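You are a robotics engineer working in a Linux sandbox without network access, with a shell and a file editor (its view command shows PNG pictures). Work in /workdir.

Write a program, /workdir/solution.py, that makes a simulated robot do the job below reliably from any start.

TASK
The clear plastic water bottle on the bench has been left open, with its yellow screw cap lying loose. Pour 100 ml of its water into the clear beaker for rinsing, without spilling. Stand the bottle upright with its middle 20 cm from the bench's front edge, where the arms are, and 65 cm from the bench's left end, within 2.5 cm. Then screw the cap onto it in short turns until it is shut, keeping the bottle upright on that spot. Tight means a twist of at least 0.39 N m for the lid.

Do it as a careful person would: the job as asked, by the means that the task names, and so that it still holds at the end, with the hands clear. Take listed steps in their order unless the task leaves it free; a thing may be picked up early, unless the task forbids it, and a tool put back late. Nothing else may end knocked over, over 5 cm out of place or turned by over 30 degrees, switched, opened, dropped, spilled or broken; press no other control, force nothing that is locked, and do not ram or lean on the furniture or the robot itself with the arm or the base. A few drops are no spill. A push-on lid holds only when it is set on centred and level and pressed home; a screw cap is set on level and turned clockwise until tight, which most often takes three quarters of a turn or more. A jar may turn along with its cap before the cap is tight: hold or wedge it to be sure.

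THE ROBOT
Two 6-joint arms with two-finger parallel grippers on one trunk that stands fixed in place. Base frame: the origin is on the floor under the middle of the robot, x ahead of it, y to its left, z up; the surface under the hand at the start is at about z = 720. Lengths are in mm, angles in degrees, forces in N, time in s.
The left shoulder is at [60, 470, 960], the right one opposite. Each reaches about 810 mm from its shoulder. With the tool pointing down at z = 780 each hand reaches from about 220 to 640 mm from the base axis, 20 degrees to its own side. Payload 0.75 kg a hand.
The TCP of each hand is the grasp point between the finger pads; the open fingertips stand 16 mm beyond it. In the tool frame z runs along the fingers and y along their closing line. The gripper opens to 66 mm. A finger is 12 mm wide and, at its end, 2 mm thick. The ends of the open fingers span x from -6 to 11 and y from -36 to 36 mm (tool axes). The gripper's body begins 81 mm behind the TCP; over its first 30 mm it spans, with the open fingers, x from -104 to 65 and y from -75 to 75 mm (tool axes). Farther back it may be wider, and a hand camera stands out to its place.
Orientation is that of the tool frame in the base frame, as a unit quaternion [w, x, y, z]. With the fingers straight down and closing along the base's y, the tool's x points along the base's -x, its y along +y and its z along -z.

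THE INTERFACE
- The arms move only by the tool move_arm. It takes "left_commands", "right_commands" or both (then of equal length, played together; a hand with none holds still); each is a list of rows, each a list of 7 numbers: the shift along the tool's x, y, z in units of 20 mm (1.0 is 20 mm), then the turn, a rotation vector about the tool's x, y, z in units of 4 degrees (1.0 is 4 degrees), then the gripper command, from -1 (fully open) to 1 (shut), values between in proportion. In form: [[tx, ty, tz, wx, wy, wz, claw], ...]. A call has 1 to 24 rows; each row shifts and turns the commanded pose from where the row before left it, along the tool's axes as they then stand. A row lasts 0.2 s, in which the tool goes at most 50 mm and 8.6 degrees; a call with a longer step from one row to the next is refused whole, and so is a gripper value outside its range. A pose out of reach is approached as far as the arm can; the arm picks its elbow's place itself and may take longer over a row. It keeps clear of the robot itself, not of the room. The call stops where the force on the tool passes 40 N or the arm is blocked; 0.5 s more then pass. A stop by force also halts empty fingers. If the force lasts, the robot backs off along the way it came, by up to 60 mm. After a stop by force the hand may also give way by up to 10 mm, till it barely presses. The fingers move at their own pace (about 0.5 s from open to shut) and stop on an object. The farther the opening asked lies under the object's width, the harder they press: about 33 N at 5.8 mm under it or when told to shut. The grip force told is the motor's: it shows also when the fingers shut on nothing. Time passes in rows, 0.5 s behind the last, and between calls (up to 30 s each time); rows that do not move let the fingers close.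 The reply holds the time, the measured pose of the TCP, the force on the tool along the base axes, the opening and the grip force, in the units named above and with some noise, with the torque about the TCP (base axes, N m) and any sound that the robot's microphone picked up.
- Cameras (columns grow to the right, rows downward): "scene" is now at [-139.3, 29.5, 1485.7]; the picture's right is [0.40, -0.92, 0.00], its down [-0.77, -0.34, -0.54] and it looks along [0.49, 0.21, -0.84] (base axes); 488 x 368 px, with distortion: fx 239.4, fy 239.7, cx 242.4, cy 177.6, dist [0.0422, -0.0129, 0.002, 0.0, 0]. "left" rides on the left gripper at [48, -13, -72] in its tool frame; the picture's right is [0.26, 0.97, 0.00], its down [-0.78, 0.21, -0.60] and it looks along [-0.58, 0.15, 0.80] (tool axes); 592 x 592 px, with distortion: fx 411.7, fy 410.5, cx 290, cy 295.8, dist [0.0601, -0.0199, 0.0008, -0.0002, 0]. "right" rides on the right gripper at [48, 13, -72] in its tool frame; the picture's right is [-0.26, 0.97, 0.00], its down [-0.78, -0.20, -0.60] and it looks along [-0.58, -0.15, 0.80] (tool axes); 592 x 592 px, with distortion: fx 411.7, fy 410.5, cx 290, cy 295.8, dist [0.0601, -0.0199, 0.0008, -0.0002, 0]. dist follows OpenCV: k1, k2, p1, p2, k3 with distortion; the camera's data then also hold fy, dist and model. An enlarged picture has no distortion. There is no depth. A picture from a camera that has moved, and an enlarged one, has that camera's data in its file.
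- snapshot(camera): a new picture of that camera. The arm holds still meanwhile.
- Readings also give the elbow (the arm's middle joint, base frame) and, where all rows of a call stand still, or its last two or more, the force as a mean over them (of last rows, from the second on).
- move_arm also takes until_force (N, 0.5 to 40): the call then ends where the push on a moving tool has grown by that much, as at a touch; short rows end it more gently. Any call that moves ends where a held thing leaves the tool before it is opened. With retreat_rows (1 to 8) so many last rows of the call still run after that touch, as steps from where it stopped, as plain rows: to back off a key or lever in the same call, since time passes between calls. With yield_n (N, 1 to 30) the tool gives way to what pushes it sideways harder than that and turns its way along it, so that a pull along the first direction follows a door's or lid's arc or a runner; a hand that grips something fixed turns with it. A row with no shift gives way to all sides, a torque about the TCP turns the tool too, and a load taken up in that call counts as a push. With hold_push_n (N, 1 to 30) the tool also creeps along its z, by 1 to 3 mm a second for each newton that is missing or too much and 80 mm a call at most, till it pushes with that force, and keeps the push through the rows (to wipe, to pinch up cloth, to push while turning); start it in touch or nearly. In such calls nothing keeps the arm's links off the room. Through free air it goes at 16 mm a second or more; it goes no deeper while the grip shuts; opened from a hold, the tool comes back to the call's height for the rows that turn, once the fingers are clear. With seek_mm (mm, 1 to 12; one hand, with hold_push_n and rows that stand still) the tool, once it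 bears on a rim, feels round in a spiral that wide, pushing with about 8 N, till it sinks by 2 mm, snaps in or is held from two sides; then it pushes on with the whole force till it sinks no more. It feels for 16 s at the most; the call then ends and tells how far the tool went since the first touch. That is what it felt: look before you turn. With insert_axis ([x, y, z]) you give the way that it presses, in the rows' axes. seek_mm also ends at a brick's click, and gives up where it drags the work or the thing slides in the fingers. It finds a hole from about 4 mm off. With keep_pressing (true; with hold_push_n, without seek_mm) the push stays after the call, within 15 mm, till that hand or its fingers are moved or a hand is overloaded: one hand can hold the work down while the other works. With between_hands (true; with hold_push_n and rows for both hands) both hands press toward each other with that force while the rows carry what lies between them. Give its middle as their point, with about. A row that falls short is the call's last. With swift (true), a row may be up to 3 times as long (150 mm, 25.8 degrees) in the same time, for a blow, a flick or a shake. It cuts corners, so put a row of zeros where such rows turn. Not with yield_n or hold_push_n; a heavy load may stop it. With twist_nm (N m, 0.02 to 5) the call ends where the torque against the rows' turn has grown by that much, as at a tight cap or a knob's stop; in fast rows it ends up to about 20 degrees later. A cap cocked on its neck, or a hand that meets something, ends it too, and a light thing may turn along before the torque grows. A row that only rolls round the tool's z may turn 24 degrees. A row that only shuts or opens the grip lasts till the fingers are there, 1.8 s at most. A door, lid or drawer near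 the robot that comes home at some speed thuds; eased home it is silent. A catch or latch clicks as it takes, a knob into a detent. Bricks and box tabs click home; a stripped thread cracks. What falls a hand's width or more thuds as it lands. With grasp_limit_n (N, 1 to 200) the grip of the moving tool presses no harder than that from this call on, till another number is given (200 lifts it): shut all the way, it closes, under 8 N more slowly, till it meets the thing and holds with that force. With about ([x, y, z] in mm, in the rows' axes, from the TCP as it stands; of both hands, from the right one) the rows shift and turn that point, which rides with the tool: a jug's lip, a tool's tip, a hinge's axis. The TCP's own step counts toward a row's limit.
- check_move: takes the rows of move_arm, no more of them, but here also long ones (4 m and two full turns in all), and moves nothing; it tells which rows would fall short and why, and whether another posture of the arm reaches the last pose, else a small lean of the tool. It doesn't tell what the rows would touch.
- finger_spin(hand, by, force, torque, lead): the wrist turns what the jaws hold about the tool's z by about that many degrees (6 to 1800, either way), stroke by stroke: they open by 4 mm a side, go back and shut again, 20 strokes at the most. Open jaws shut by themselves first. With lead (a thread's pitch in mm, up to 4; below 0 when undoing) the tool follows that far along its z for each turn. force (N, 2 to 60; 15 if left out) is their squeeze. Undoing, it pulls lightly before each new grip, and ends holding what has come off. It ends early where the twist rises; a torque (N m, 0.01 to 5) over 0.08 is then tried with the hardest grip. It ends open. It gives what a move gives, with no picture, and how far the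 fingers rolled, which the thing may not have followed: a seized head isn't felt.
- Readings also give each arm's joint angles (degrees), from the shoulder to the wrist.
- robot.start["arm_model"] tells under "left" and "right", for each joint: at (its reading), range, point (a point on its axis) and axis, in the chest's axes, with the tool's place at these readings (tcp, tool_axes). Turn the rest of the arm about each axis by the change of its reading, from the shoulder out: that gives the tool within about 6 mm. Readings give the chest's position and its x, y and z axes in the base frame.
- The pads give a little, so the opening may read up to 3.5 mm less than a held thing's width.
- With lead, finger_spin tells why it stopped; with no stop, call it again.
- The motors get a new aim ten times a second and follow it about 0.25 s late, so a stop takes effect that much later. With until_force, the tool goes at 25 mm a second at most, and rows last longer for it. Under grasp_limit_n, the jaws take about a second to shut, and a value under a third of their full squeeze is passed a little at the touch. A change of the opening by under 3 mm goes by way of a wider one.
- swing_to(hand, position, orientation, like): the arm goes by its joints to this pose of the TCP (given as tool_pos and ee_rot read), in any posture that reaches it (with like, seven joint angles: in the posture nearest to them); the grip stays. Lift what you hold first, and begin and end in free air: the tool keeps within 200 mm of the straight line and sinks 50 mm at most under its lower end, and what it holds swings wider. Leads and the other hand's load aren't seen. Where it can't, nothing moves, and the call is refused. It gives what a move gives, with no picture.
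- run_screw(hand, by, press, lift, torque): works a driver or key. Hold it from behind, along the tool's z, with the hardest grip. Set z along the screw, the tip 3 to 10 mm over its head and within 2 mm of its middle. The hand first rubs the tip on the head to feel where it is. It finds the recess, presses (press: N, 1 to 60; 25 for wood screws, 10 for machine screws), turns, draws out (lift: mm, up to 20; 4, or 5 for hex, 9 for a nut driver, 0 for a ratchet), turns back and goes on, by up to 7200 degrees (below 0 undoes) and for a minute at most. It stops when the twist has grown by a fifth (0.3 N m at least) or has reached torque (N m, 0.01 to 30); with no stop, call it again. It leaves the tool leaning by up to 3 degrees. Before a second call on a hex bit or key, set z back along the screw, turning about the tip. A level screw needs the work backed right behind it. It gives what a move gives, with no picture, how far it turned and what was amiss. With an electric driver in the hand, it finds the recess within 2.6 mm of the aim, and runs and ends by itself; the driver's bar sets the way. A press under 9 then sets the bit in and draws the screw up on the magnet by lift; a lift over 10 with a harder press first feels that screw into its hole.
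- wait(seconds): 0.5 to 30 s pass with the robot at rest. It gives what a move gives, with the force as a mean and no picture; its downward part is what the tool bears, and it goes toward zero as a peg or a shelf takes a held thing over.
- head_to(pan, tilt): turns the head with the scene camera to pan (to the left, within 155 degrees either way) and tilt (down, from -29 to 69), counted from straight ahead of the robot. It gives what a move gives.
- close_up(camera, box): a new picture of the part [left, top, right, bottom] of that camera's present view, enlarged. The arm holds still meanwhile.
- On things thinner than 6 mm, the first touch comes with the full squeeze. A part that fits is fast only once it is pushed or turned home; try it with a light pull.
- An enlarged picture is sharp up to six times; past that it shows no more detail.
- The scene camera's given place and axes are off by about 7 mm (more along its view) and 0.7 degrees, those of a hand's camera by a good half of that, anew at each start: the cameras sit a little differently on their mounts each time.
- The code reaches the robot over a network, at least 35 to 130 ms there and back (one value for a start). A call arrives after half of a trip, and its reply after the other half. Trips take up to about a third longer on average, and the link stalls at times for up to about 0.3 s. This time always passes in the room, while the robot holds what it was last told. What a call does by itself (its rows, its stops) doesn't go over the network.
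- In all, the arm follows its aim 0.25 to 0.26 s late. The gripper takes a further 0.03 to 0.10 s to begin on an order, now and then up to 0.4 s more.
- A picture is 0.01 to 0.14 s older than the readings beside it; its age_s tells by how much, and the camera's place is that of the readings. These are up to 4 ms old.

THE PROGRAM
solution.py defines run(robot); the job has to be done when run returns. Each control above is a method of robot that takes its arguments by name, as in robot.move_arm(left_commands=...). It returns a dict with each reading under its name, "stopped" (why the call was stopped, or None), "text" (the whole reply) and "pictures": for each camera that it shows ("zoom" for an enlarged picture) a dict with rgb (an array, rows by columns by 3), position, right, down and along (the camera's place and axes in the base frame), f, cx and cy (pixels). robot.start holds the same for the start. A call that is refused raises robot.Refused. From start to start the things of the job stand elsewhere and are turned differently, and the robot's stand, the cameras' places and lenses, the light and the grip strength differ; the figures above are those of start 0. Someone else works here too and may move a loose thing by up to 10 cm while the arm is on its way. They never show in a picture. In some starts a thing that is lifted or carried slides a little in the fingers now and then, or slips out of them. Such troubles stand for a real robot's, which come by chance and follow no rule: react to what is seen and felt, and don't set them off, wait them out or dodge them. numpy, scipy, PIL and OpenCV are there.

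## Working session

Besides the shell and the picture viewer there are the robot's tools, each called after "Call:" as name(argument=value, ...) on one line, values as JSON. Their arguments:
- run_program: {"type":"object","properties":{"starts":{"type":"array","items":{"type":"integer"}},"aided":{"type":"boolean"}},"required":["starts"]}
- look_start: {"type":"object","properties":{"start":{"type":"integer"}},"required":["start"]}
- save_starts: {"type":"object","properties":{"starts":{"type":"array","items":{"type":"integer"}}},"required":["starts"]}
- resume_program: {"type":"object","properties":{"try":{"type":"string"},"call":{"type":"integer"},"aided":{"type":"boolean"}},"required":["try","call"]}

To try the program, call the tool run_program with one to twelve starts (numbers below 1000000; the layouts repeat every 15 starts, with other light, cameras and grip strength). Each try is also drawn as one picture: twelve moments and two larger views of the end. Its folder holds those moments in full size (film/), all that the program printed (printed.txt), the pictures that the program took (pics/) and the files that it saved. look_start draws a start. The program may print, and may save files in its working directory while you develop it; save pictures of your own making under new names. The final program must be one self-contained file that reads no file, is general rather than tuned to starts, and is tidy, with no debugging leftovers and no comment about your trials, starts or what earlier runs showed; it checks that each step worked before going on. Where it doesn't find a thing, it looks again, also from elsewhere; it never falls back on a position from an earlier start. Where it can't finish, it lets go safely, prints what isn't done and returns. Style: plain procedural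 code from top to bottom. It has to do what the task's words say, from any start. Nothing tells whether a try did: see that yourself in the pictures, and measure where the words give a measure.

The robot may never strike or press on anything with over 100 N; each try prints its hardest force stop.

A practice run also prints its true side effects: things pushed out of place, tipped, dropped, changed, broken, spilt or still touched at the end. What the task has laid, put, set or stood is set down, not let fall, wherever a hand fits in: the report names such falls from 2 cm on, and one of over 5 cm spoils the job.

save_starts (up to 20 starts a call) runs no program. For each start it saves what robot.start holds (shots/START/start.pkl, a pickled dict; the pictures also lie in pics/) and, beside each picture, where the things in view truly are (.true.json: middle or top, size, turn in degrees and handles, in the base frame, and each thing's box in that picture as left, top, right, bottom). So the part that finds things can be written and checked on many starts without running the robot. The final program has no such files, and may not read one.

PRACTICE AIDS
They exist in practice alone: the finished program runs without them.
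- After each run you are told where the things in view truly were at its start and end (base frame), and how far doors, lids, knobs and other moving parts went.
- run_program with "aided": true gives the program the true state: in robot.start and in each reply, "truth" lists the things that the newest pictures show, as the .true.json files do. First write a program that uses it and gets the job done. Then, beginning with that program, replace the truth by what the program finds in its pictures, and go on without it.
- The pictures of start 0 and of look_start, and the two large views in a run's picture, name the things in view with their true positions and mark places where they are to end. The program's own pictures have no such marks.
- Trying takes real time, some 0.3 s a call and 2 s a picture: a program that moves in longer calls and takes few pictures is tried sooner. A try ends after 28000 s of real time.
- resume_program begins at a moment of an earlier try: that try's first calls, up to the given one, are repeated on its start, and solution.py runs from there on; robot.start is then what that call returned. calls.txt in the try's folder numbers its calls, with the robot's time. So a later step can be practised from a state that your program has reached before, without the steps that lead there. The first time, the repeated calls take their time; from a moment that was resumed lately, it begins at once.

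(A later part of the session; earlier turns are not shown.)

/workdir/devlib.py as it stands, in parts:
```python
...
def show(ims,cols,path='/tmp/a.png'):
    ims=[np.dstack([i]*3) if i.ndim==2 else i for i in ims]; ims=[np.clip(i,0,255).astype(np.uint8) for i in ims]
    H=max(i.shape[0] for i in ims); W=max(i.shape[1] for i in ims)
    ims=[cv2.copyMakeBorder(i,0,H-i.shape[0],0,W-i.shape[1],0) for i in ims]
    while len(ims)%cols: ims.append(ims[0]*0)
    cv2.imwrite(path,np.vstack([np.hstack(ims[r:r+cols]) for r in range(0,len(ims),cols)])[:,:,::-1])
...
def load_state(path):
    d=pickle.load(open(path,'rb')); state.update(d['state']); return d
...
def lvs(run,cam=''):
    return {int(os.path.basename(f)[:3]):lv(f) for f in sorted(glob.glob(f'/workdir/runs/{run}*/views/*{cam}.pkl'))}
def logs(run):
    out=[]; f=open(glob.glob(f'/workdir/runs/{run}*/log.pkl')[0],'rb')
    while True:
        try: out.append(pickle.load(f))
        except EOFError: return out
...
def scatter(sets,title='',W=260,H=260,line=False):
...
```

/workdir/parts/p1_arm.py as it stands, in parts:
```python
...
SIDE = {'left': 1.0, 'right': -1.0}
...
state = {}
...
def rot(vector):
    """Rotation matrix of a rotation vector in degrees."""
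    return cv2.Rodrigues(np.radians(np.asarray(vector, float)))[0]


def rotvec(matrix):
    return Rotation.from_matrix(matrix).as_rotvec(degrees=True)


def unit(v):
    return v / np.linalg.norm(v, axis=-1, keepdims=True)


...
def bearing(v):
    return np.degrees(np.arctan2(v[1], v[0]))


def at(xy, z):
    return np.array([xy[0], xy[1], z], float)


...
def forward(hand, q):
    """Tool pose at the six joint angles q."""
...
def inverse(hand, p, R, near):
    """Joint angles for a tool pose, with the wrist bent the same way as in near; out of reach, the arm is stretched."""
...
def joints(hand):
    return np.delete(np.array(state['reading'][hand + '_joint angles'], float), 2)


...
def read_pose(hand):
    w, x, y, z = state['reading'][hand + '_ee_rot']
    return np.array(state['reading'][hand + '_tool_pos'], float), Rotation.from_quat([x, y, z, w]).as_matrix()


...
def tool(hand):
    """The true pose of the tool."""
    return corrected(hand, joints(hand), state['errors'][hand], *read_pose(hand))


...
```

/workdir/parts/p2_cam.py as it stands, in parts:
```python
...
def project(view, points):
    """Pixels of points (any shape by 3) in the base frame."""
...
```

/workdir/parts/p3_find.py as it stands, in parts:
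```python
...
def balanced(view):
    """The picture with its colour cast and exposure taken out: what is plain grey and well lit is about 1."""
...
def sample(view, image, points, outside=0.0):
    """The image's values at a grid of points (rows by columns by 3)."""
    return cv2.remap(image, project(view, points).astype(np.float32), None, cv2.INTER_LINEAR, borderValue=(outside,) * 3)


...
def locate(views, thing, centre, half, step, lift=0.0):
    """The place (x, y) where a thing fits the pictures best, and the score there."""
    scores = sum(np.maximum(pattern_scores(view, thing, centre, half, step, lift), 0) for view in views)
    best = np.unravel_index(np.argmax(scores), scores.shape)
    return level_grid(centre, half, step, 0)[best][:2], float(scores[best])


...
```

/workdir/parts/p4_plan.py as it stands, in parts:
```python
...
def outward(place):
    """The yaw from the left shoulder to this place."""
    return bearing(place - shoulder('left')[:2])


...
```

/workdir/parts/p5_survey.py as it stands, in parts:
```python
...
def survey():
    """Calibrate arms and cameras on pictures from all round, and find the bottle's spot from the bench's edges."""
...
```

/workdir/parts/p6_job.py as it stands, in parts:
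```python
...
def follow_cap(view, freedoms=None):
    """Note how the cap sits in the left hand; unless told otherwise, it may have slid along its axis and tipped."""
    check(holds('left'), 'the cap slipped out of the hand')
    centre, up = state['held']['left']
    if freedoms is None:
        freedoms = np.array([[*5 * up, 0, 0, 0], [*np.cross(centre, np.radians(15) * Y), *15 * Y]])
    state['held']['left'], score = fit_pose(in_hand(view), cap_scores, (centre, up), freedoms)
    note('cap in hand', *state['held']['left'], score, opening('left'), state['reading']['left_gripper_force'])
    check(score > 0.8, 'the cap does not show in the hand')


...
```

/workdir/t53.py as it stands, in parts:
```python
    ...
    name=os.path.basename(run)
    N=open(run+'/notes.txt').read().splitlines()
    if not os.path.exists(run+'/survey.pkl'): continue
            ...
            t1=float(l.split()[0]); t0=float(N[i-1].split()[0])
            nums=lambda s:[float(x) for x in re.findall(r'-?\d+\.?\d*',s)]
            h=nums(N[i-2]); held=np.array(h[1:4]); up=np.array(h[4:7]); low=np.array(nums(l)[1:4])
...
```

View /tmp/a.png

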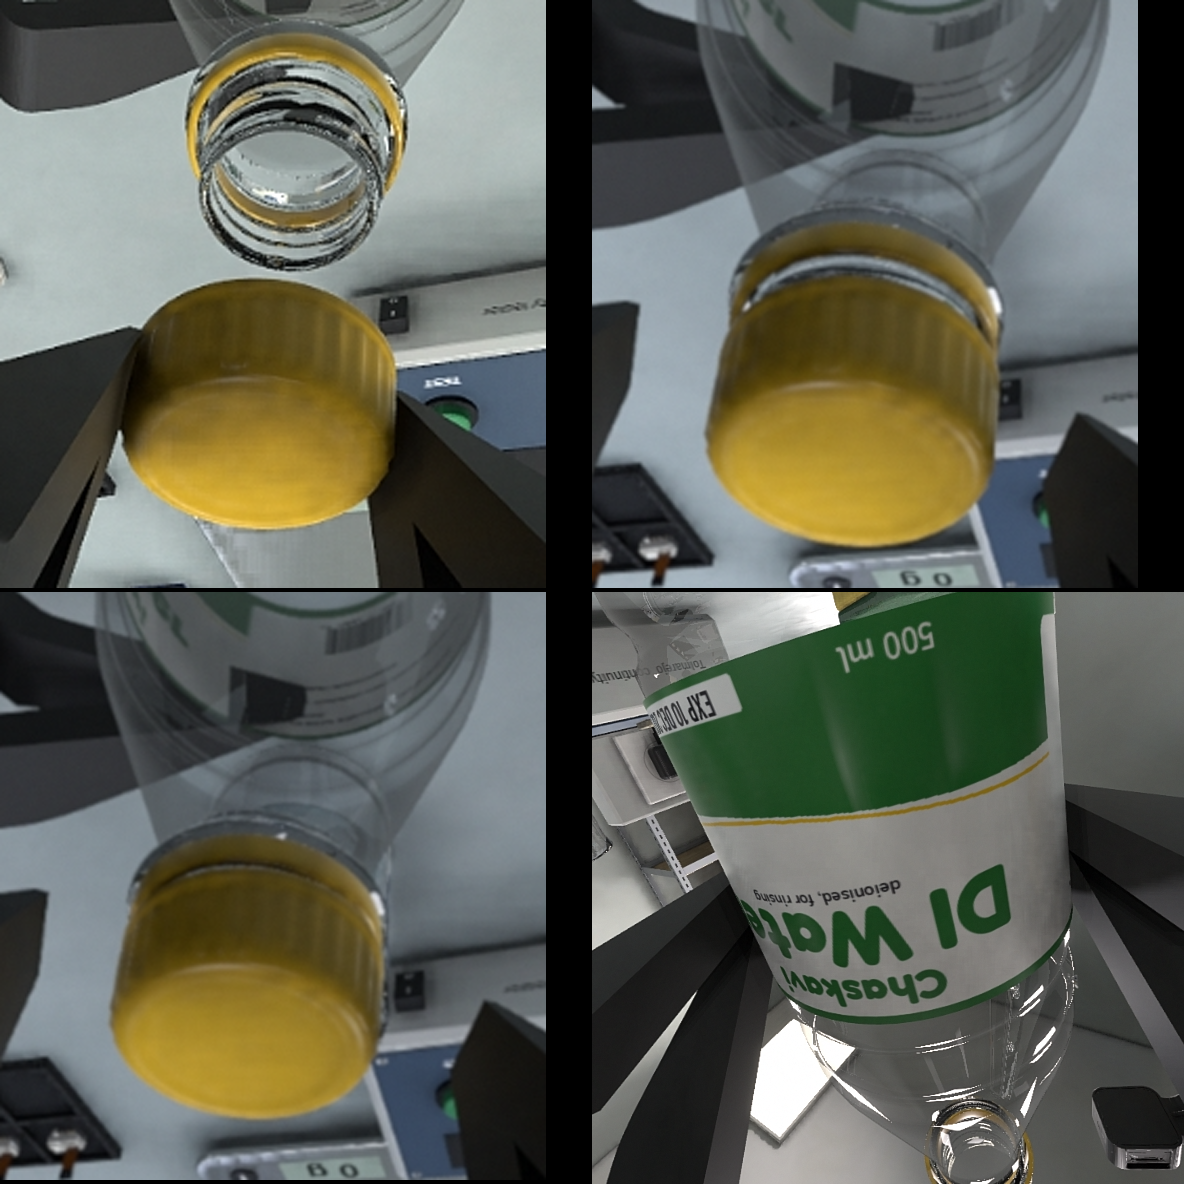

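```bash
cd /workdir && cat > edgefit.py <<'E'
from devlib import *
import re
def chroma(view):
    red,green,blue=cv2.split(cv2.GaussianBlur(balanced(view),(0,0),0.7))
    return np.minimum(red,1.3*green)-blue
def circle(view,centre,up,first,last,n=31):
    side=unit(np.cross(up,view['p']-centre)); front=np.cross(side,up); a=np.radians(np.linspace(first,last,n))[:,None]
    return np.cos(a)*front+np.sin(a)*side
def edges(view,image,centre,up,rims,reach):
    """sight lines to the outline, rim by rim"""
    out=[]
    offs=np.arange(-reach,reach+.01,0.05)
    for h,r,a,b in rims:
        o=circle(view,centre+h*up,up,a,b)
        P=centre+h*up+(r+offs)[None,:,None]*o[:,None]
        prof=sample(view,image,P,outside=np.nan)
        g=np.nan_to_num(prof[:,:-10]-prof[:,10:]); k=g.argmax(1)
        pts=P[np.arange(len(P)),k+5]
        out.append((pts,g.max(1)))
    return out
def resid(view,E,centre,up,rims):
    res=[]
    for (pts,w),(h,r,a,b) in zip(E,rims):
        d=pts-view['p']; c=centre+h*up
        t=((c-view['p'])@up)/(d@up)
        res.append(np.linalg.norm(view['p']+t[:,None]*d-c,axis=1)-r)
    return np.concatenate(res)
def fit(view,centre,up,rims,tilt=True,reaches=(3,1.5,0.8),prior=20):
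    image=chroma(view)
    for reach in reaches:
        E=edges(view,image,centre,up,rims,reach)
        side=unit(np.cross(up,view['p']-centre))
        def pose(x): return centre+x[:3], (rot(side*x[3]+np.cross(side,up)*x[4])@up if tilt else up)
        r=least_squares(lambda x:np.r_[resid(view,E,*pose(x),rims),x*[0.002,0.002,0.002,0.002,0.03]],np.zeros(5),loss='cauchy',f_scale=0.12)
        centre,up=pose(r.x)
    return centre,up,r.fun[:-5],E
def hand(v):
    p,R=v['tools']['left']; return dict(v,p=R.T@(v['p']-p),R=R.T@v['R'])
nums=lambda s:[float(x) for x in re.findall(r'-?\d+\.?\d*',s)]
def cap_views(runs):
    for run in runs:
        name=os.path.basename(run); N=open(run+'/notes.txt').read().splitlines(); V=lvs(name,'left')
        for i,l in enumerate(N):
            if 'cap in hand' in l:
                h=nums(l); v=min(V.values(),key=lambda v:abs(v['t']-h[0]))
                kind='pick' if 'glide' in N[i-1] else 'hover' if 'confirm bottle' in N[i+1] else 'lift'
                yield name,kind,v,np.array(h[1:4]),unit(np.array(h[4:7])),N,i
E
cat > t55.py <<'E'
from edgefit import *
rims=[(-6.5,15.1,-80,80),(6.0,15.0,100,260)]
RES=[]
for name,kind,v,c,u,N,i in cap_views(sorted(glob.glob('runs/024_*'))):
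    c1,u1,res,E=fit(hand(v),c,u,rims)
    RES.append(res)
    print(name[-2:],'%-5s'%kind,'old',c.round(1),'%.1f'%np.degrees(np.arcsin(-u[0])),' new',c1.round(1),'%.1f %.1f'%tuple(np.degrees(np.arcsin(-u1[:2]))),'rms %.2f'%np.median(np.abs(res)),'in %.2f'%np.mean(np.abs(res)<0.3))
print(np.median(RES,axis=0).reshape(2,-1))
E
python3 t55.py
```

```text
32 pick  old [ 3.  -0.7 13.4] 26.1  new [ 2.3 -0.5 14.2] 25.0 -0.2 rms 0.09 in 0.82
32 lift  old [ 3.2 -0.7 13.7] 27.3  new [ 2.4 -0.2 14.9] 24.6 0.2 rms 0.12 in 0.81
32 hover old [ 3.1 -0.7 13.6] 27.3  new [ 2.7  0.4 14.1] 25.1 0.1 rms 0.08 in 0.82
35 pick  old [ 2.5  0.8 12.4] 20.4  new [ 1.5  1.1 13.7] 18.8 0.4 rms 0.09 in 0.84
35 lift  old [ 2.2  0.8 11.7] 19.9  new [ 1.3  1.2 13.4] 18.3 0.6 rms 0.09 in 0.84
35 hover old [ 2.3  0.8 11.8] 23.5  new [ 0.7 -0.9 13.7] 18.5 -0.4 rms 0.09 in 0.84
47 pick  old [ 2.8  0.2 13.2] 26.1  new [ 1.4  0.5 15.3] 25.2 -0.2 rms 0.08 in 0.77
47 lift  old [ 2.7  0.2 13. ] 29.4  new [ 2.   0.6 14. ] 26.5 0.1 rms 0.08 in 0.74
47 hover old [ 5.   0.2 16.8] 34.8  new [ 2.3  1.3 22.3] 27.5 1.3 rms 0.13 in 0.82
49 pick  old [ 1.6  0.4 11.6] 19.9  new [ 0.5  0.5 13.1] 19.3 1.0 rms 0.10 in 0.79
49 lift  old [ 1.5  0.4 11.5] 25.3  new [ 0.6  0.2 12.7] 20.3 0.3 rms 0.10 in 0.82
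49 hover old [ 2.6  0.4 13.3] 22.2  new [ 1.  -1.  15.6] 17.1 0.0 rms 0.09 in 0.85
49 pick  old [-2.8  0.7 13.3] 19.9  new [-3.9  0.8 14.8] 18.5 0.7 rms 0.11 in 0.74
49 lift  old [-2.7  0.7 13.4] 23.0  new [-3.8  0.9 15. ] 18.6 0.2 rms 0.12 in 0.84
49 hover old [-2.8  0.7 13.1] 28.1  new [-4.7 -0.5 15.7] 24.0 0.3 rms 0.11 in 0.87
49 pick  old [ 1.2  0.7 13.7] 19.9  new [ 0.5  0.7 14.6] 18.8 1.4 rms 0.10 in 0.85
49 lift  old [ 1.2  0.7 13.7] 22.2  new [ 0.5  1.  14.7] 18.8 0.9 rms 0.12 in 0.77
49 hover old [ 1.3  0.7 13.8] 22.2  new [-0.1 -0.9 15.5] 18.1 0.0 rms 0.07 in 0.84
53 pick  old [ 2.4  0.3 11.8] 22.2  new [ 1.5  0.5 13.1] 21.0 -0.2 rms 0.10 in 0.84
53 lift  old [ 2.4  0.3 11.7] 23.0  new [ 1.8  0.4 12.4] 21.0 -0.1 rms 0.10 in 0.84
53 hover old [ 2.3  0.3 11.6] 23.5  new [ 1.6 -0.1 12.6] 21.2 -0.3 rms 0.07 in 0.84
55 pick  old [ 2.4  1.  13.4] 21.7  new [ 1.7  1.2 14.3] 21.2 -0.1 rms 0.08 in 0.79
55 lift  old [ 2.3  1.  13.1] 24.8  new [ 1.4  1.2 14.3] 21.2 0.1 rms 0.12 in 0.82
55 hover old [ 2.   1.  12.5] 25.5  new [ 0.6  0.8 14.8] 20.6 0.1 rms 0.11 in 0.77
56 pick  old [ 0.4 -0.6 12.2] 22.2  new [-0.5 -0.3 13.3] 20.8 -0.6 rms 0.09 in 0.77
56 lift  old [ 0.3 -0.6 12.1] 24.3  new [-0.7 -0.3 13.4] 20.2 -0.5 rms 0.11 in 0.81
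56 hover old [ 0.1 -0.6 11.6] 24.3  new [-0.8  0.1 13. ] 20.5 -0.3 rms 0.08 in 0.82
58 pick  old [ 2.4 -0.7 13.1] 22.2  new [ 1.8 -0.4 13.8] 20.8 -1.0 rms 0.11 in 0.82
58 lift  old [ 2.4 -0.7 13. ] 23.5  new [ 1.9 -0.2 13.7] 20.8 -0.4 rms 0.09 in 0.82
58 hover old [ 2.3 -0.7 12.7] 24.3  new [ 1.6  0.1 13.9] 20.9 -0.4 rms 0.09 in 0.85
58 pick  old [ 2.4 -0.4 13.4] 22.2  new [ 2.  -0.2 13.7] 20.5 -0.6 rms 0.07 in 0.79
58 lift  old [ 2.6 -0.4 13.6] 22.4  new [ 2.3 -0.4 13.8] 20.8 -0.2 rms 0.10 in 0.85
58 hover old [ 2.4 -0.4 13.3] 22.4  new [ 2.  -0.2 13.7] 20.5 -0.3 rms 0.09 in 0.84
[[ 0.54  0.53  0.48  0.38  0.28  0.21  0.16  0.1   0.05  0.01 -0.01 -0.05 -0.07 -0.08 -0.08 -0.09 -0.11 -0.08 -0.07 -0.02 -0.01 -0.    0.04  0.1   0.15  0.21  0.29  0.35  0.4   0.49 -0.49]
 [-0.07 -0.09 -0.07 -0.04 -0.04 -0.02 -0.04 -0.02 -0.04  0.01  0.02  0.03  0.08  0.01  0.05  0.06  0.09  0.03  0.09  0.03  0.07  0.    0.03 -0.   -0.04 -0.04 -0.06 -0.12 -0.17 -0.18 -0.21]]
```

```bash
cd /workdir && cat > t56.py <<'E'
from edgefit import *
data=list(cap_views(sorted(glob.glob('runs/024_*'))))
for name,kind,v,c,u,N,i in data[9:12]: print(kind,hand(v)['p'],rotvec(hand(v)['R']), v['tools']['left'][1][2])
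def trial(rims):
    RES=[];out=[]
    for name,kind,v,c,u,N,i in data:
        c1,u1,res,E=fit(hand(v),c,u,rims); RES.append(res); out.append(np.degrees(np.arcsin(-u1[0]))-np.degrees(np.arcsin(-u[0])) if kind=='pick' else np.nan)
    RES=np.array(RES)
    print(rims,'med %.3f'%np.median(np.abs(RES)),'tilt at pick %.1f +- %.1f'%(np.nanmean(out),np.nanstd(out)))
    print(np.median(RES,axis=0).reshape(2,-1)[:,::2])
for r1,r2,h2 in ((15.7,15.0,5.5),(15.7,15.3,5.0),(15.7,14.6,5.5),(15.7,15.0,4.5)):
    trial([(-6.5,r1,-70,70),(h2,r2,110,250)])
E
python3 t56.py
```

```text
pick [ 50.05 -11.14 -75.33] [-31.19 -24.25  72.45] [-0.34  0.   -0.94]
lift [ 49.64 -11.42 -75.24] [-31.11 -24.19  72.51] [-0.35  0.03 -0.94]
hover [ 49.08 -12.76 -74.81] [-31.09 -24.19  72.32] [-0.42  0.01 -0.91]
[(-6.5, 15.7, -70, 70), (5.5, 15.0, 110, 250)] med 0.056 tilt at pick -1.4 +- 0.4
[[ 0.15  0.06  0.03  0.01  0.   -0.   -0.01 -0.02 -0.05 -0.03 -0.02 -0.03  0.01  0.04  0.06  0.21]
 [-0.04 -0.02 -0.   -0.   -0.03  0.    0.03  0.03  0.05  0.03  0.04  0.01  0.02 -0.02 -0.1  -0.16]]
[(-6.5, 15.7, -70, 70), (5.0, 15.3, 110, 250)] med 0.063 tilt at pick -2.2 +- 0.2
[[ 0.14  0.07  0.06  0.02  0.01 -0.03 -0.05 -0.04 -0.07 -0.05 -0.03 -0.02  0.03  0.04  0.08  0.25]
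 [-0.09 -0.04 -0.03 -0.02 -0.01  0.02  0.04  0.03  0.07  0.06  0.06 -0.   -0.01 -0.03 -0.16 -0.26]]
[(-6.5, 15.7, -70, 70), (5.5, 14.6, 110, 250)] med 0.050 tilt at pick -1.0 +- 0.6
[[ 0.04 -0.   -0.02 -0.01  0.    0.01  0.01  0.02  0.01  0.01 -0.   -0.02 -0.02 -0.01 -0.03  0.13]
 [ 0.09  0.03  0.   -0.03 -0.03 -0.01  0.06  0.01  0.    0.03  0.02 -0.03 -0.    0.01 -0.02 -0.02]]
[(-6.5, 15.7, -70, 70), (4.5, 15.0, 110, 250)] med 0.049 tilt at pick -2.6 +- 0.4
[[ 0.05  0.01  0.01  0.01  0.01  0.01 -0.01 -0.01 -0.02 -0.02 -0.01 -0.02  0.01  0.01  0.01  0.1 ]
 [-0.02  0.01 -0.01  0.   -0.   -0.03  0.    0.01  0.01 -0.    0.04  0.04  0.03  0.02 -0.05 -0.14]]
```

```bash
cd /workdir && cat > t57.py <<'E'
from devlib import *
for run in sorted(glob.glob('runs/024_*')):
    name=os.path.basename(run); L=logs(name)
    for hand in SIDE:
        A=[];B=[];F=[];A2=[];S=[]
        for n,v in lvs(name,hand).items():
            e=[l for l in L if l['n']<n][-1]; state['reading']=e['reading']
            p,R=read_pose(hand); A.append(np.c_[R,np.eye(3)]); B.append(v['read'][0]-p); S.append(rotvec(R.T@v['read'][1]))
        for e in L:
            state['reading']=e['reading']; p,R=read_pose(hand); A2.append(np.c_[R,np.eye(3)]); F.append(forward(hand,joints(hand))[0]-p)
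        x,res=np.linalg.lstsq(np.vstack(A),np.concatenate(B),rcond=None)[:2]
        y,res2=np.linalg.lstsq(np.vstack(A2),np.concatenate(F),rcond=None)[:2]
        print(name[-2:],hand[0],'cam-tool',x,'rms %.2f'%np.sqrt(res[0]/len(B)/3),'rot sd',np.std(S,0),'| fk-tool',y,'rms %.2f'%np.sqrt(res2[0]/len(F)/3))
E
python3 t57.py
```

```text
32 l cam-tool [ 48.6  -12.76 -71.9   -0.65   0.76   0.65] rms 0.16 rot sd [0.05 0.04 0.06] | fk-tool [-0.01 -0.   -0.07 -0.08  0.02 -0.16] rms 0.27
32 r cam-tool [ 48.31  12.83 -72.45   0.26   0.11   0.3 ] rms 0.15 rot sd [0.07 0.07 0.04] | fk-tool [ 0.06 -0.03  0.02 -0.04  0.07 -0.1 ] rms 0.29
35 l cam-tool [ 47.69 -12.87 -73.9   -0.02  -1.06  -1.59] rms 0.13 rot sd [0.07 0.07 0.03] | fk-tool [ 0.13 -0.    0.18 -0.01  0.01  0.13] rms 0.26
35 r cam-tool [ 48.2   12.73 -72.48  -0.16  -0.01   0.09] rms 0.18 rot sd [0.07 0.07 0.04] | fk-tool [ 0.03 -0.02  0.02  0.04  0.02 -0.  ] rms 0.28
47 l cam-tool [ 49.06 -12.76 -71.18   0.51   0.83   1.47] rms 0.18 rot sd [0.05 0.05 0.04] | fk-tool [ 0.07  0.03 -0.15  0.05 -0.05 -0.17] rms 0.29
47 r cam-tool [ 48.23  12.66 -72.29   0.03  -0.18   0.17] rms 0.16 rot sd [0.05 0.07 0.05] | fk-tool [ 0.09  0.04  0.12 -0.07 -0.08 -0.09] rms 0.28
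49 l cam-tool [ 48.88 -12.78 -71.09  -0.98  -0.81   1.6 ] rms 0.17 rot sd [0.09 0.06 0.06] | fk-tool [ 0.07  0.04  0.06 -0.01 -0.05  0.02] rms 0.25
49 r cam-tool [ 48.31  12.8  -72.48  -0.09   0.23   0.24] rms 0.16 rot sd [0.07 0.06 0.04] | fk-tool [ 0.18  0.02  0.11 -0.03 -0.02  0.05] rms 0.28
53 l cam-tool [ 49.19 -12.9  -70.63  -0.9    0.33   2.1 ] rms 0.14 rot sd [0.04 0.05 0.04] | fk-tool [ 0.02  0.07  0.06 -0.06 -0.03  0.03] rms 0.27
53 r cam-tool [ 48.41  12.79 -72.78   0.28   0.52   0.26] rms 0.18 rot sd [0.06 0.07 0.05] | fk-tool [ 0.04  0.09  0.11  0.03 -0.09  0.04] rms 0.32
55 l cam-tool [ 48.49 -12.88 -71.99   1.2   -0.08   0.49] rms 0.17 rot sd [0.05 0.05 0.04] | fk-tool [ 0.09  0.01  0.19 -0.02  0.03  0.11] rms 0.28
55 r cam-tool [ 48.36  12.82 -72.48   0.04  -0.12   0.38] rms 0.16 rot sd [0.07 0.06 0.04] | fk-tool [ 0.03 -0.01  0.15 -0.1  -0.03  0.07] rms 0.29
56 l cam-tool [ 48.46 -12.93 -72.19  -0.52   0.67   0.35] rms 0.16 rot sd [0.05 0.05 0.05] | fk-tool [ 0.1  -0.    0.17 -0.01  0.01  0.08] rms 0.28
56 r cam-tool [ 48.3   12.82 -72.35   0.07   0.08   0.2 ] rms 0.16 rot sd [0.07 0.11 0.05] | fk-tool [ 0.06 -0.04 -0.02 -0.03  0.08 -0.07] rms 0.28
58 l cam-tool [ 48.3  -12.68 -72.14   0.14  -1.     0.33] rms 0.13 rot sd [0.05 0.04 0.04] | fk-tool [-0.01 -0.05  0.03 -0.05  0.07 -0.02] rms 0.28
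58 r cam-tool [ 48.36  12.74 -72.43  -0.19  -0.04   0.23] rms 0.15 rot sd [0.05 0.06 0.04] | fk-tool [ 0.04  0.01  0.   -0.01  0.04 -0.12] rms 0.32
```

```bash
cd /workdir; cat > t58.py <<'E'
from edgefit import *
runs=sorted(glob.glob('runs/024_*')+glob.glob('runs/022_*'))
data=[]
for run in runs:
    name=os.path.basename(run); N=open(run+'/notes.txt').read().splitlines(); V=lvs(name,'left')
    at_t=lambda t:min(V.values(),key=lambda v:abs(v['t']-t))
    for i,l in enumerate(N):
        if 'cap in hand' in l and 'glide' in N[i-1]:
            h=nums(l); v=at_t(h[0]); p,R=v['tools']['left']
            data.append((name,[at_t(nums(N[i-3])[0]),at_t(nums(N[i-2])[0]),v],p+R@np.array(h[1:4])))
def trial(rims,verbose=False):
    D=[];T=[];RES=[]
    for name,vs,c in data:
        F=[fit(v,c,Z,rims,tilt=False) for v in vs]
        D.append([F[0][0][2]-F[2][0][2],F[1][0][2]-F[2][0][2],F[2][0][2]-726.5]); RES+= [f[2] for f in F]
        f=fit(vs[2],c,Z,rims); side=unit(np.cross(Z,vs[2]['p']-c)); T.append(np.degrees(np.cross(Z,f[1])@side))
        if verbose: print(name[-2:],np.array(D[-1]),'%.1f'%T[-1],[(f[0]-F[2][0]).round(1) for f in F[:2]])
    print(rims,'dz',np.median(D,0),np.std(D,0),'tilt %.1f+-%.1f'%(np.median(T),np.std(T)),'res %.3f'%np.median(np.abs(RES)))
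trial([(-6.5,15.7,-70,70),(6.0,14.4,110,250)],True)
for k in (0.98,1.02):
    trial([(-6.5*k,15.7*k,-70,70),(6.0*k,14.4*k,110,250)])
trial([(-6.5,15.7,-70,70),(6.5,14.3,110,250)])
trial([(-6.5,15.7,-70,70),(6.0,14.7,110,250)])
trial([(-6.5,15.7,-70,70),(6.5,14.0,110,250)])
E
python3 t58.py
```

```text
33 [ 0.33 -0.07  0.28] 0.1 [array([-1. ,  1. ,  0.3]), array([-0.6,  0.5, -0.1])]
38 [-0.45 -0.57  1.42] -0.8 [array([-0.5, -0.5, -0.4]), array([-0.6, -0.8, -0.6])]
41 [-0.84 -1.24  0.6 ] 0.8 [array([-0.2,  2. , -0.8]), array([-0.2,  2. , -1.2])]
43 [ 0.24  0.06 -0.17] -0.9 [array([-0.4,  0.5,  0.2]), array([-0.1,  0.4,  0.1])]
46 [ 0.24 -0.4   0.97] -1.1 [array([-1.7, -2.1,  0.2]), array([-1.1, -2.1, -0.4])]
32 [-0.63 -0.37  0.23] 0.8 [array([-0.7,  0.9, -0.6]), array([-0.6,  0.7, -0.4])]
35 [ 0.23 -0.37 -0.28] 0.7 [array([0.4, 1. , 0.2]), array([-0. ,  0.9, -0.4])]
47 [-0.26 -0.11 -0.81] 0.4 [array([-1.8,  0.5, -0.3]), array([-1.7,  0.4, -0.1])]
49 [-0.15 -0.34 -0.64] -0.5 [array([ 1.1,  0.2, -0.2]), array([ 1.2,  0.4, -0.3])]
49 [-0.88 -0.98 -0.19] -0.6 [array([ 2.5, -1. , -0.9]), array([ 3. , -1.6, -1. ])]
49 [-0.84 -0.8  -0.13] -0.2 [array([-1.2,  0.8, -0.8]), array([-1.1,  0.7, -0.8])]
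53 [ 0.31 -0.01 -0.07] -0.6 [array([-0.4, -0.9,  0.3]), array([-0.1, -0.7, -0. ])]
55 [ 0.03 -0.35 -0.2 ] 0.3 [array([-2.2,  0.5,  0. ]), array([-2.3,  0.2, -0.3])]
56 [-0.31 -0.31 -0.08] 0.8 [array([ 0.4,  1. , -0.3]), array([ 0.5,  0.5, -0.3])]
58 [-0.2  -0.26  0.25] -0.6 [array([-0.8,  0. , -0.2]), array([-0.6, -0.2, -0.3])]
58 [-0.69 -0.51  0.61] 0.1 [array([-0.8,  1.6, -0.7]), array([-0.3,  1.7, -0.5])]
[(-6.5, 15.7, -70, 70), (6.0, 14.4, 110, 250)] dz [-0.23 -0.36 -0.07] [0.43 0.34 0.56] tilt -0.1+-0.6 res 0.064
[(-6.37, 15.386, -70, 70), (5.88, 14.112, 110, 250)] dz [1.03 0.13 1.26] [0.39 0.33 0.55] tilt -0.0+-0.6 res 0.060
[(-6.63, 16.014, -70, 70), (6.12, 14.688, 110, 250)] dz [-1.53 -0.82 -1.29] [0.41 0.34 0.56] tilt -0.1+-0.6 res 0.067
[(-6.5, 15.7, -70, 70), (6.5, 14.3, 110, 250)] dz [-0.12 -0.34 -0.92] [0.42 0.35 0.59] tilt -0.7+-0.6 res 0.078
[(-6.5, 15.7, -70, 70), (6.0, 14.7, 110, 250)] dz [-0.81 -0.54 -0.54] [0.39 0.33 0.55] tilt 0.1+-0.6 res 0.061
[(-6.5, 15.7, -70, 70), (6.5, 14.0, 110, 250)] dz [ 0.5  -0.14 -0.47] [0.44 0.34 0.58] tilt -0.9+-0.7 res 0.078
```

```bash
cd /workdir && cat > t59.py <<'E'
from edgefit import *
CAP=[(-6.5,15.7,-70,70),(6.0,14.4,110,250)]
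runs=sorted(glob.glob('runs/024_*')+glob.glob('runs/022_*'))
hov=[];seat=[]
for run in runs:
    name=os.path.basename(run); N=open(run+'/notes.txt').read().splitlines(); V=lvs(name,'left')
    at_t=lambda t:min(V.values(),key=lambda v:abs(v['t']-t))
    for i,l in enumerate(N):
        if 'cap in hand' in l and 'confirm bottle' in N[i+1]:
            h=nums(l); v=at_t(h[0]); p,R=v['tools']['left']
            c=p+R@np.array(h[1:4]); pl,sc=locate([v],'bottle',c,12,0.3)
            zt=nums([x for x in N[:i] if 'T stood' in x][-1].split(';')[0])[3]
            hov.append((name,v,at(pl,919.5),zt,N[i+2],c,R@unit(np.array(h[4:7]))))
            ts=[nums(x)[0] for x in N[i:] if 'confirm seated' in x]
            if name[-2:]!='34' and 'TROUBLE' not in ' '.join(N[i:i+7]): seat.append((name,[at_t(t) for t in ts[:3]],pl))
for r3 in (14.6,14.9,15.2):
    D=[]
    for name,v,c,zt,low,cc,cu in hov:
        f=fit(v,c,Z,[(0,r3,-90,90)],tilt=False); D.append([f[0][2]-720-(zt-826.3),np.median(np.abs(f[2]))])
    D=np.array(D); print(r3,np.median(D,0),D[:,0].std(),D[:,0].round(1))
    S=[]
    for name,vs,pl in seat:
        for v in vs:
            pl2=locate([v],'seated cap',pl,12,0.3)[0]
            f=fit(v,at(pl2,933),Z,[(-6.5,15.7,-50,50),CAP[1]],tilt=False,reaches=(1.5,1,0.6))
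            g=fit(v,at(f[0],918.6),Z,[(0,r3,-55,55)],tilt=False,reaches=(1.5,1,.6))
            d=(g[0]-v['p']); k=np.linalg.norm((f[0]-v['p'])[:2])/np.linalg.norm(d[:2]); q=v['p']+k*d
            S.append([f[0][2],*(q-f[0]),np.median(np.abs(f[2]))])
    S=np.array(S); print('   seated: cap z, ring rel',np.median(S,0),S.std(0))
E
python3 t59.py
```

```text
Traceback (most recent call last):
  File "/workdir/t59.py", line 12, in <module>
    zt=nums([x for x in N[:i] if 'T stood' in x][-1].split(';')[0])[3]
       ~~~~~~~~~~~~~~~~~~~~~~~~~~~~~~~~~~~~~~~~~~~~~~~~~~~~~~~~~~~~^^^
IndexError: list index out of range
```

```bash
cd /workdir && grep -h "T stood" runs/022_*/notes.txt | head -12; sed -i "s/zt=nums(\[x for x in N\[:i\] if 'T stood' in x\]\[-1\].split(';')\[0\])\[3\]/zt=(nums([x for x in N[:i] if 'T stood' in x][-1].split(';')[0])+[826.3]*3)[3]/" t59.py; python3 t59.py
```

```text
  T stood 378.9 bottle 450,57,827 t2 y55; beaker 562,54,767 t0 y170; lid 407,234,969 t1 y-45;
KEPT stood call 259
  T stood 408.6 bottle 402,12,827 t0 y115; beaker 371,182,767 t0 y106; lid 327,500,1056 t10 y-124;
KEPT stood call 288
  T stood 499.0 bottle 402,12,827 t0 y115; beaker 371,182,767 t0 y106; lid 327,500,1054 t23 y-122;
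KEPT stood call 360
  T stood 588.4 bottle 404,11,827 t0 y115; beaker 371,182,767 t0 y106; lid 324,498,1048 t28 y-121;
KEPT stood call 430
  T stood 711.6 bottle 404,12,827 t0 y115; beaker 371,182,767 t0 y106; lid 340,97,726 t0 y-91;
  T stood 538.2 bottle 614,-98,827 t0 y9; beaker 506,41,767 t0 y7; lid 389,100,726 t0 y-91;
  T stood 412.0 bottle 449,12,828 t0 y-5; beaker 586,-31,767 t0 y166; lid 413,191,971 t1 y-43;
KEPT stood call 274
14.6 [206.51   0.09] 1.577123406464311 [211.  206.2 205.7 205.3 208.2 207.  210.8 206.3 206.  205.6 207.3 206.6 205.8 207.3 206.5 205.8 208.  206.5]
   seated: cap z, ring rel [932.98   0.02   0.05 -14.71   0.06] [ 0.49  0.54  1.22 23.11  0.01]
14.9 [204.35   0.08] 1.4699412001004555 [208.1 204.3 203.9 203.4 206.4 204.9 208.9 204.2 204.4 203.8 205.3 204.5 203.7 205.2 204.2 203.6 205.8 204.3]
   seated: cap z, ring rel [932.98   0.03   0.07 -14.71   0.06] [0.49 0.16 0.4  6.39 0.01]
15.2 [202.21   0.08] 1.5988924896345784 [207.  202.4 201.9 201.9 203.8 202.2 206.9 202.6 201.5 201.9 203.3 202.2 201.4 202.4 202.  201.6 203.5 202. ]
   seated: cap z, ring rel [932.98   0.03   0.07 -14.67   0.06] [0.49 0.11 0.26 4.29 0.01]
```

```bash
cd /workdir && python3 - <<'E'
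exec(open('t59.py').read().split('for r3 in')[0])
for r3,arc in ((15.7,90),(15.7,80),(15.7,70),(15.5,80)):
    D=[];ims=[];RES=[]
    for name,v,c,zt,low,cc,cu in hov:
        f=fit(v,c,Z,[(0,r3,-arc,arc)],tilt=False,reaches=(2,1,0.6)); D.append([f[0][2]-720-(zt-826.3),np.median(np.abs(f[2]))]); RES.append(f[2])
        px=project(v,f[0]).astype(int); im=cv2.resize(v['rgb'][px[1]-65:px[1]+45,px[0]-65:px[0]+65],None,fx=2,fy=2,interpolation=cv2.INTER_CUBIC)
        for q in project(v,f[3][0][0]): cv2.circle(im,tuple(((q-px+65+.5)*2-.5).round().astype(int)),1,(255,0,0),-1)
        cv2.putText(im,'%s %.1f'%(name[-2:],D[-1][0]),(5,215),0,0.5,(255,0,0)); ims.append(im)
    D=np.array(D); print(r3,arc,np.median(D,0),D[:,0].std(),D[:,0].round(1)); print(np.median(RES,0)[::2])
    if arc==90: show(ims,5)
E
```

```text
15.7 90 [198.81   0.09] 1.4303817415866331 [202.3 199.  198.8 198.8 200.  198.8 202.3 198.6 197.2 198.1 199.6 198.  197.4 198.9 198.1 198.3 200.  197.2]
[ 0.23  0.04 -0.18 -0.04 -0.01 -0.    0.01  0.03  0.02  0.06  0.06 -0.31 -0.3  -0.2  -0.    0.27]
15.7 80 [197.67   0.06] 2.376437110630691 [204.5 198.1 198.  197.8 198.9 197.2 204.3 197.4 194.7 197.6 198.5 196.6 196.7 198.2 197.1 196.9 198.5 196.8]
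[ 0.15 -0.04 -0.03 -0.01  0.01 -0.01 -0.01 -0.02  0.03  0.04  0.1  -0.15 -0.35 -0.32 -0.04  0.16]
15.7 70 [195.9    0.07] 3.0322500353854283 [204.  196.1 196.5 197.7 196.3 195.9 204.6 195.9 192.5 194.5 196.4 193.4 194.6 195.8 194.6 194.8 196.9 195.9]
[ 0.04 -0.04  0.02  0.04 -0.   -0.05 -0.02 -0.03  0.    0.06  0.09  0.12 -0.3  -0.33 -0.13  0.16]
15.5 80 [198.87   0.06] 2.367972951844712 [205.8 199.6 199.  199.1 200.4 198.8 205.6 198.7 196.4 198.7 200.  197.7 198.2 199.3 198.2 197.8 200.2 198.2]
[ 0.15 -0.04 -0.05 -0.03  0.01  0.   -0.01  0.    0.    0.04  0.1  -0.25 -0.32 -0.27 -0.03  0.17]
```

View /tmp/a.png

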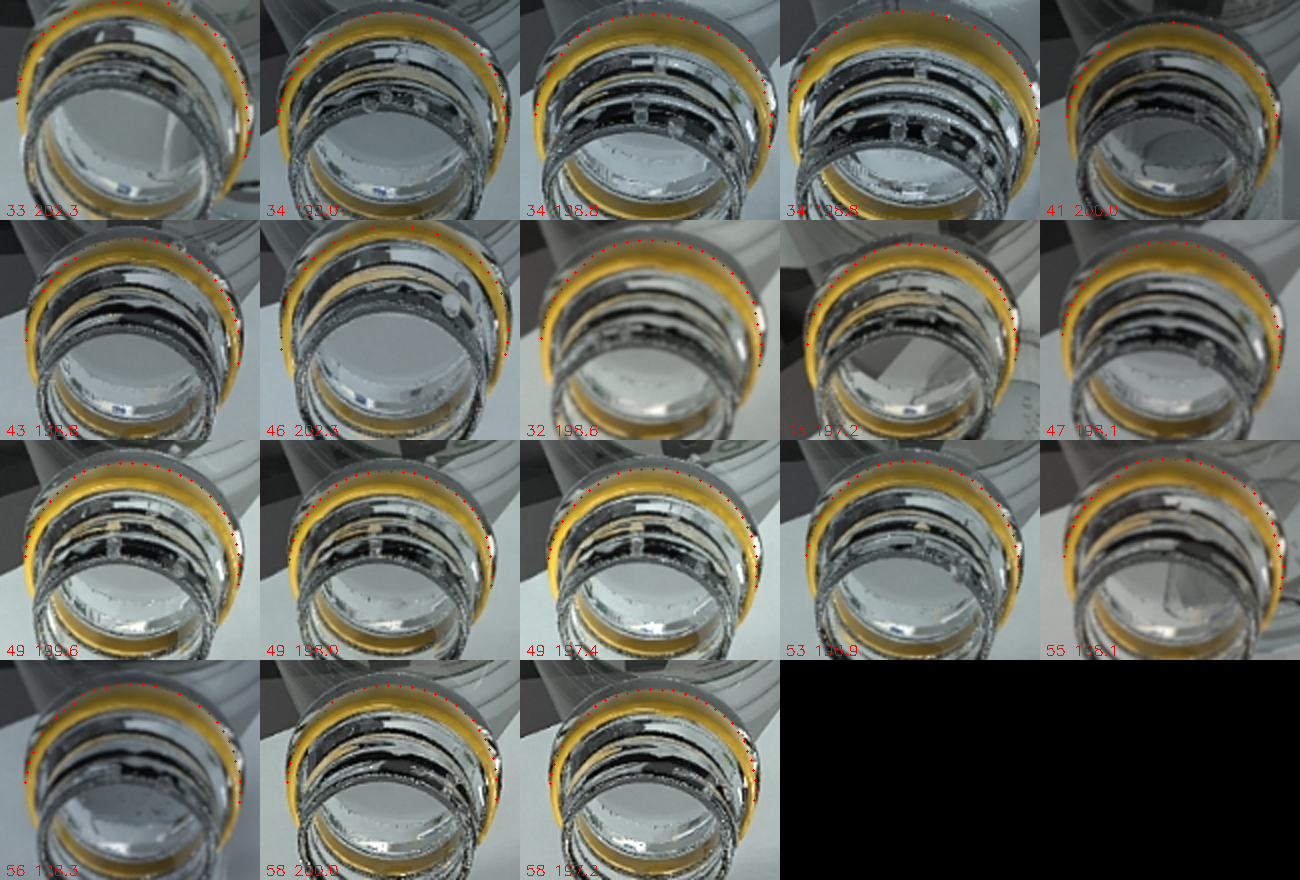

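```bash
cd /workdir && cat >> edgefit.py <<'E'
def fit2(view,centre,rims,reaches=(2,1,0.6)):
    image=chroma(view)
    for reach in reaches:
        E=edges(view,image,centre,Z,rims,reach)
        r=least_squares(lambda x:resid(view,E,centre+[*x,0],Z,rims),np.zeros(2),loss='cauchy',f_scale=0.2)
        centre=centre+[*r.x,0]
    return centre,r.fun
E
python3 - <<'E'
exec(open('/workdir/t59.py').read().split('for r3 in')[0])
for h3 in (198.3,):
    S=[]
    for name,vs,pl in seat:
        for v in vs:
            pl2=locate([v],'seated cap',pl,12,0.3)[0]
            f=fit(v,at(pl2,933),Z,[(-6.5,15.7,-50,50),CAP[1]],tilt=False,reaches=(1.5,1,0.6))
            g=fit2(v,f[0]-(213-h3)*Z,[(0,15.7,-55,55)],(1.5,1,.6))
            a=bearing(f[0]-v['p']); S.append([*((g[0]-f[0])@rot(Z*a))[:2],*((at(pl2,0)-f[0])@rot(Z*a))[:2],f[0][2]])
    S=np.array(S); print(h3,np.median(S,0),S.std(0))
for name,v,c,zt,low,cc,cu in hov:
    load_state('runs/%s/survey.pkl'%name); L=logs(name)
    p,R=v['tools']['left']; f=fit(v,cc,cu,CAP); held=R.T@(f[0]-p)
    g=fit2(v,at(c,720+198.3+max(zt-826.5,0)),[(0,15.7,-90,90)])[0]
    a=outward(c[:2]); P=[]
    for e in L:
        if v['t']<e['reading']['t']<nums(low)[0]+0.05:
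            state['reading']=e['reading']; p1,R1=tool('left'); P.append(p1+R1@held)
    Q=(np.array(P)-at(g,0))@rot(Z*a)
    print(name[-2:],'OK ' if nums(low)[3]<936.5 else 'BAD','ring',((g-c)@rot(Z*a))[:2].round(1),'cap',((f[0]-cc)@rot(Z*a)).round(1),'tilt %.1f'%np.degrees(np.arccos(f[1][2])),' '.join('%.0f:%.1f,%.1f'%(q[2],q[0],q[1]) for q in Q[6:]))
E
```

```text
198.3 [  0.08   0.05  -0.4    0.06 932.98] [0.51 0.32 0.63 0.12 0.49]
33 OK  ring [1.1 0.3] cap [ 1.  -0.7  0.4] tilt 0.8 945:0.2,-1.4 942:-0.1,-0.5 939:-0.5,-0.4 939:-0.1,-0.4 934:-0.3,0.2 934:-0.3,1.7 934:0.2,1.9
34 BAD ring [1.1 0.4] cap [ 2.9 -1.4 -1.4] tilt 0.4 949:2.3,-1.6 947:2.8,-1.3 946:2.5,-0.3 942:2.0,-0.0 942:4.1,-0.4 941:3.9,-0.9 940:4.7,-0.9
34 BAD ring [1.  0.7] cap [ 2.3 -1.4 -0.7] tilt 3.6 946:1.2,-3.0 942:1.7,-2.8 941:2.2,-1.8 941:2.3,-1.8 941:4.0,-1.3 941:4.5,-1.3 940:3.6,-1.5
34 BAD ring [0.7 0.7] cap [ 1.4 -2.2  0.1] tilt 2.5 944:-0.5,-1.8 943:-0.0,-1.0 944:2.7,-1.0 941:2.2,-1.8 941:2.9,-1.9 941:3.2,-2.1 940:2.8,-2.4
41 OK  ring [0.9 0.4] cap [-0.  -0.1  0.9] tilt 1.9 943:-1.2,-1.0 943:-0.9,-1.0 941:-0.7,-0.9 937:-1.4,-1.0 936:-0.9,-1.1 936:-1.3,-0.0 935:-0.9,-0.2
43 BAD ring [1.1 0.5] cap [ 1.5  0.6 -0.6] tilt 1.3 946:0.3,1.2 946:-0.6,1.5 946:1.4,0.3 942:1.4,-0.6 941:1.3,-1.1 940:1.2,-1.3 940:2.2,-1.0
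46 OK  ring [1.  0.7] cap [-0.2 -0.2  1.2] tilt 0.9 945:-1.3,0.6 945:-1.7,0.8 943:-1.1,0.8 940:0.2,-0.9 937:-1.0,-1.2 935:-1.5,-1.2 934:-1.6,-0.9
32 BAD ring [0.9 0.4] cap [0.4 1.3 0.1] tilt 1.6 946:-0.4,2.1 940:-1.3,0.4 940:-1.3,-0.7 942:-2.2,0.1 944:0.6,0.8 942:0.8,1.4 940:0.8,1.4
35 BAD ring [1.  0.5] cap [ 2.4 -0.9 -0.4] tilt 0.9 950:2.1,-1.7 943:1.6,-1.2 940:1.3,-1.1 940:1.6,-1.0 940:3.1,-0.4 940:4.1,-0.2 939:4.0,-0.7
47 BAD ring [0.9 0.4] cap [ 4.7  2.8 -3.2] tilt 1.7 946:3.3,2.8 946:3.7,2.8 946:4.7,2.7 940:5.0,2.9 939:4.9,3.1 939:5.5,3.5 938:6.1,3.5
49 BAD ring [1.  0.3] cap [ 2.6 -0.6 -0.6] tilt 5.7 943:1.6,-1.5 941:1.7,-1.1 941:1.8,-1.1 940:2.4,-1.1 940:3.1,-0.9 939:4.0,-0.7 939:3.4,-0.7
49 BAD ring [0.9 0.4] cap [ 3.3 -0.  -1.5] tilt 1.7 948:1.6,-1.2 942:2.8,-0.7 939:2.8,-1.4 939:3.4,-1.4 939:4.4,-1.1 939:5.0,-0.3 939:4.8,-0.3
49 OK  ring [1.1 0.6] cap [ 2.4 -0.8 -0.5] tilt 2.6 945:1.7,-1.7 944:1.2,-0.3 941:1.0,-0.2 939:0.5,-0.6 937:0.1,-0.7 932:0.9,0.3 932:3.5,1.1
53 BAD ring [1.  0.6] cap [1.  0.  0.1] tilt 1.1 943:0.3,-0.5 942:-0.2,-0.4 942:-0.1,-0.7 942:-0.2,-0.8 941:-0.1,-1.2 940:2.0,-0.9 940:1.8,-0.8
55 BAD ring [1.1 0.4] cap [ 2.4  0.6 -1.1] tilt 3.4 943:1.2,0.4 943:1.4,0.6 942:2.5,0.8 941:1.9,0.9 940:2.0,0.9 940:2.0,0.8 940:2.0,0.8
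56 OK  ring [1.1 0.7] cap [ 1.5  1.3 -0.7] tilt 3.2 943:1.2,1.0 943:0.4,0.9 944:0.3,0.9 944:1.2,1.2 941:0.9,1.0 940:0.9,0.7 933:0.8,-0.1
58 BAD ring [0.8 0.7] cap [ 0.7  1.  -0.1] tilt 1.2 943:-0.7,-0.1 944:-0.2,0.2 943:0.7,0.5 942:1.0,2.3 942:1.3,2.3 941:-0.2,1.5 940:1.4,1.5
58 OK  ring [1.1 0.6] cap [0.5 0.4 0.4] tilt 1.6 943:-0.1,-0.8 940:-1.5,-0.8 940:-1.5,-0.6 940:0.5,0.2 939:0.6,0.3 934:-0.3,1.1 933:-0.3,0.6
```

```bash
cd /workdir && cat > t60.py <<'E'
from edgefit import *
D=[[] for _ in range(6)]; W=[[] for _ in range(6)]
for run in sorted(glob.glob('runs/024_*')):
    name=os.path.basename(run); L=logs(name)
    prev=None
    for l,n in zip(L,L[1:]):
        state['reading']=l['reading']; q=inverse('left',*read_pose('left'),joints('left')); qc=inverse('left',*n['cmd']['left'],q)
        if prev is not None and l['reading']['t']>300 and l['control']=='move_arm' and len(l['args'].get('left_commands',[]))==1 and 60<q[4]<100:
            for j in range(6):
                if abs(qc[j]-prev[1][j])<0.8: D[j].append((qc[j]-prev[0][j],q[j]-prev[0][j]))
        prev=(q,qc)
ims=[scatter([np.clip(np.array(D[j]),-3 if j in(1,2) else -1,3 if j in(1,2) else 1)],'q%d'%(j+1),W=400,H=400) for j in range(6)]
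show(ims,3)
E
python3 t60.py
```

```text
(no output)
```

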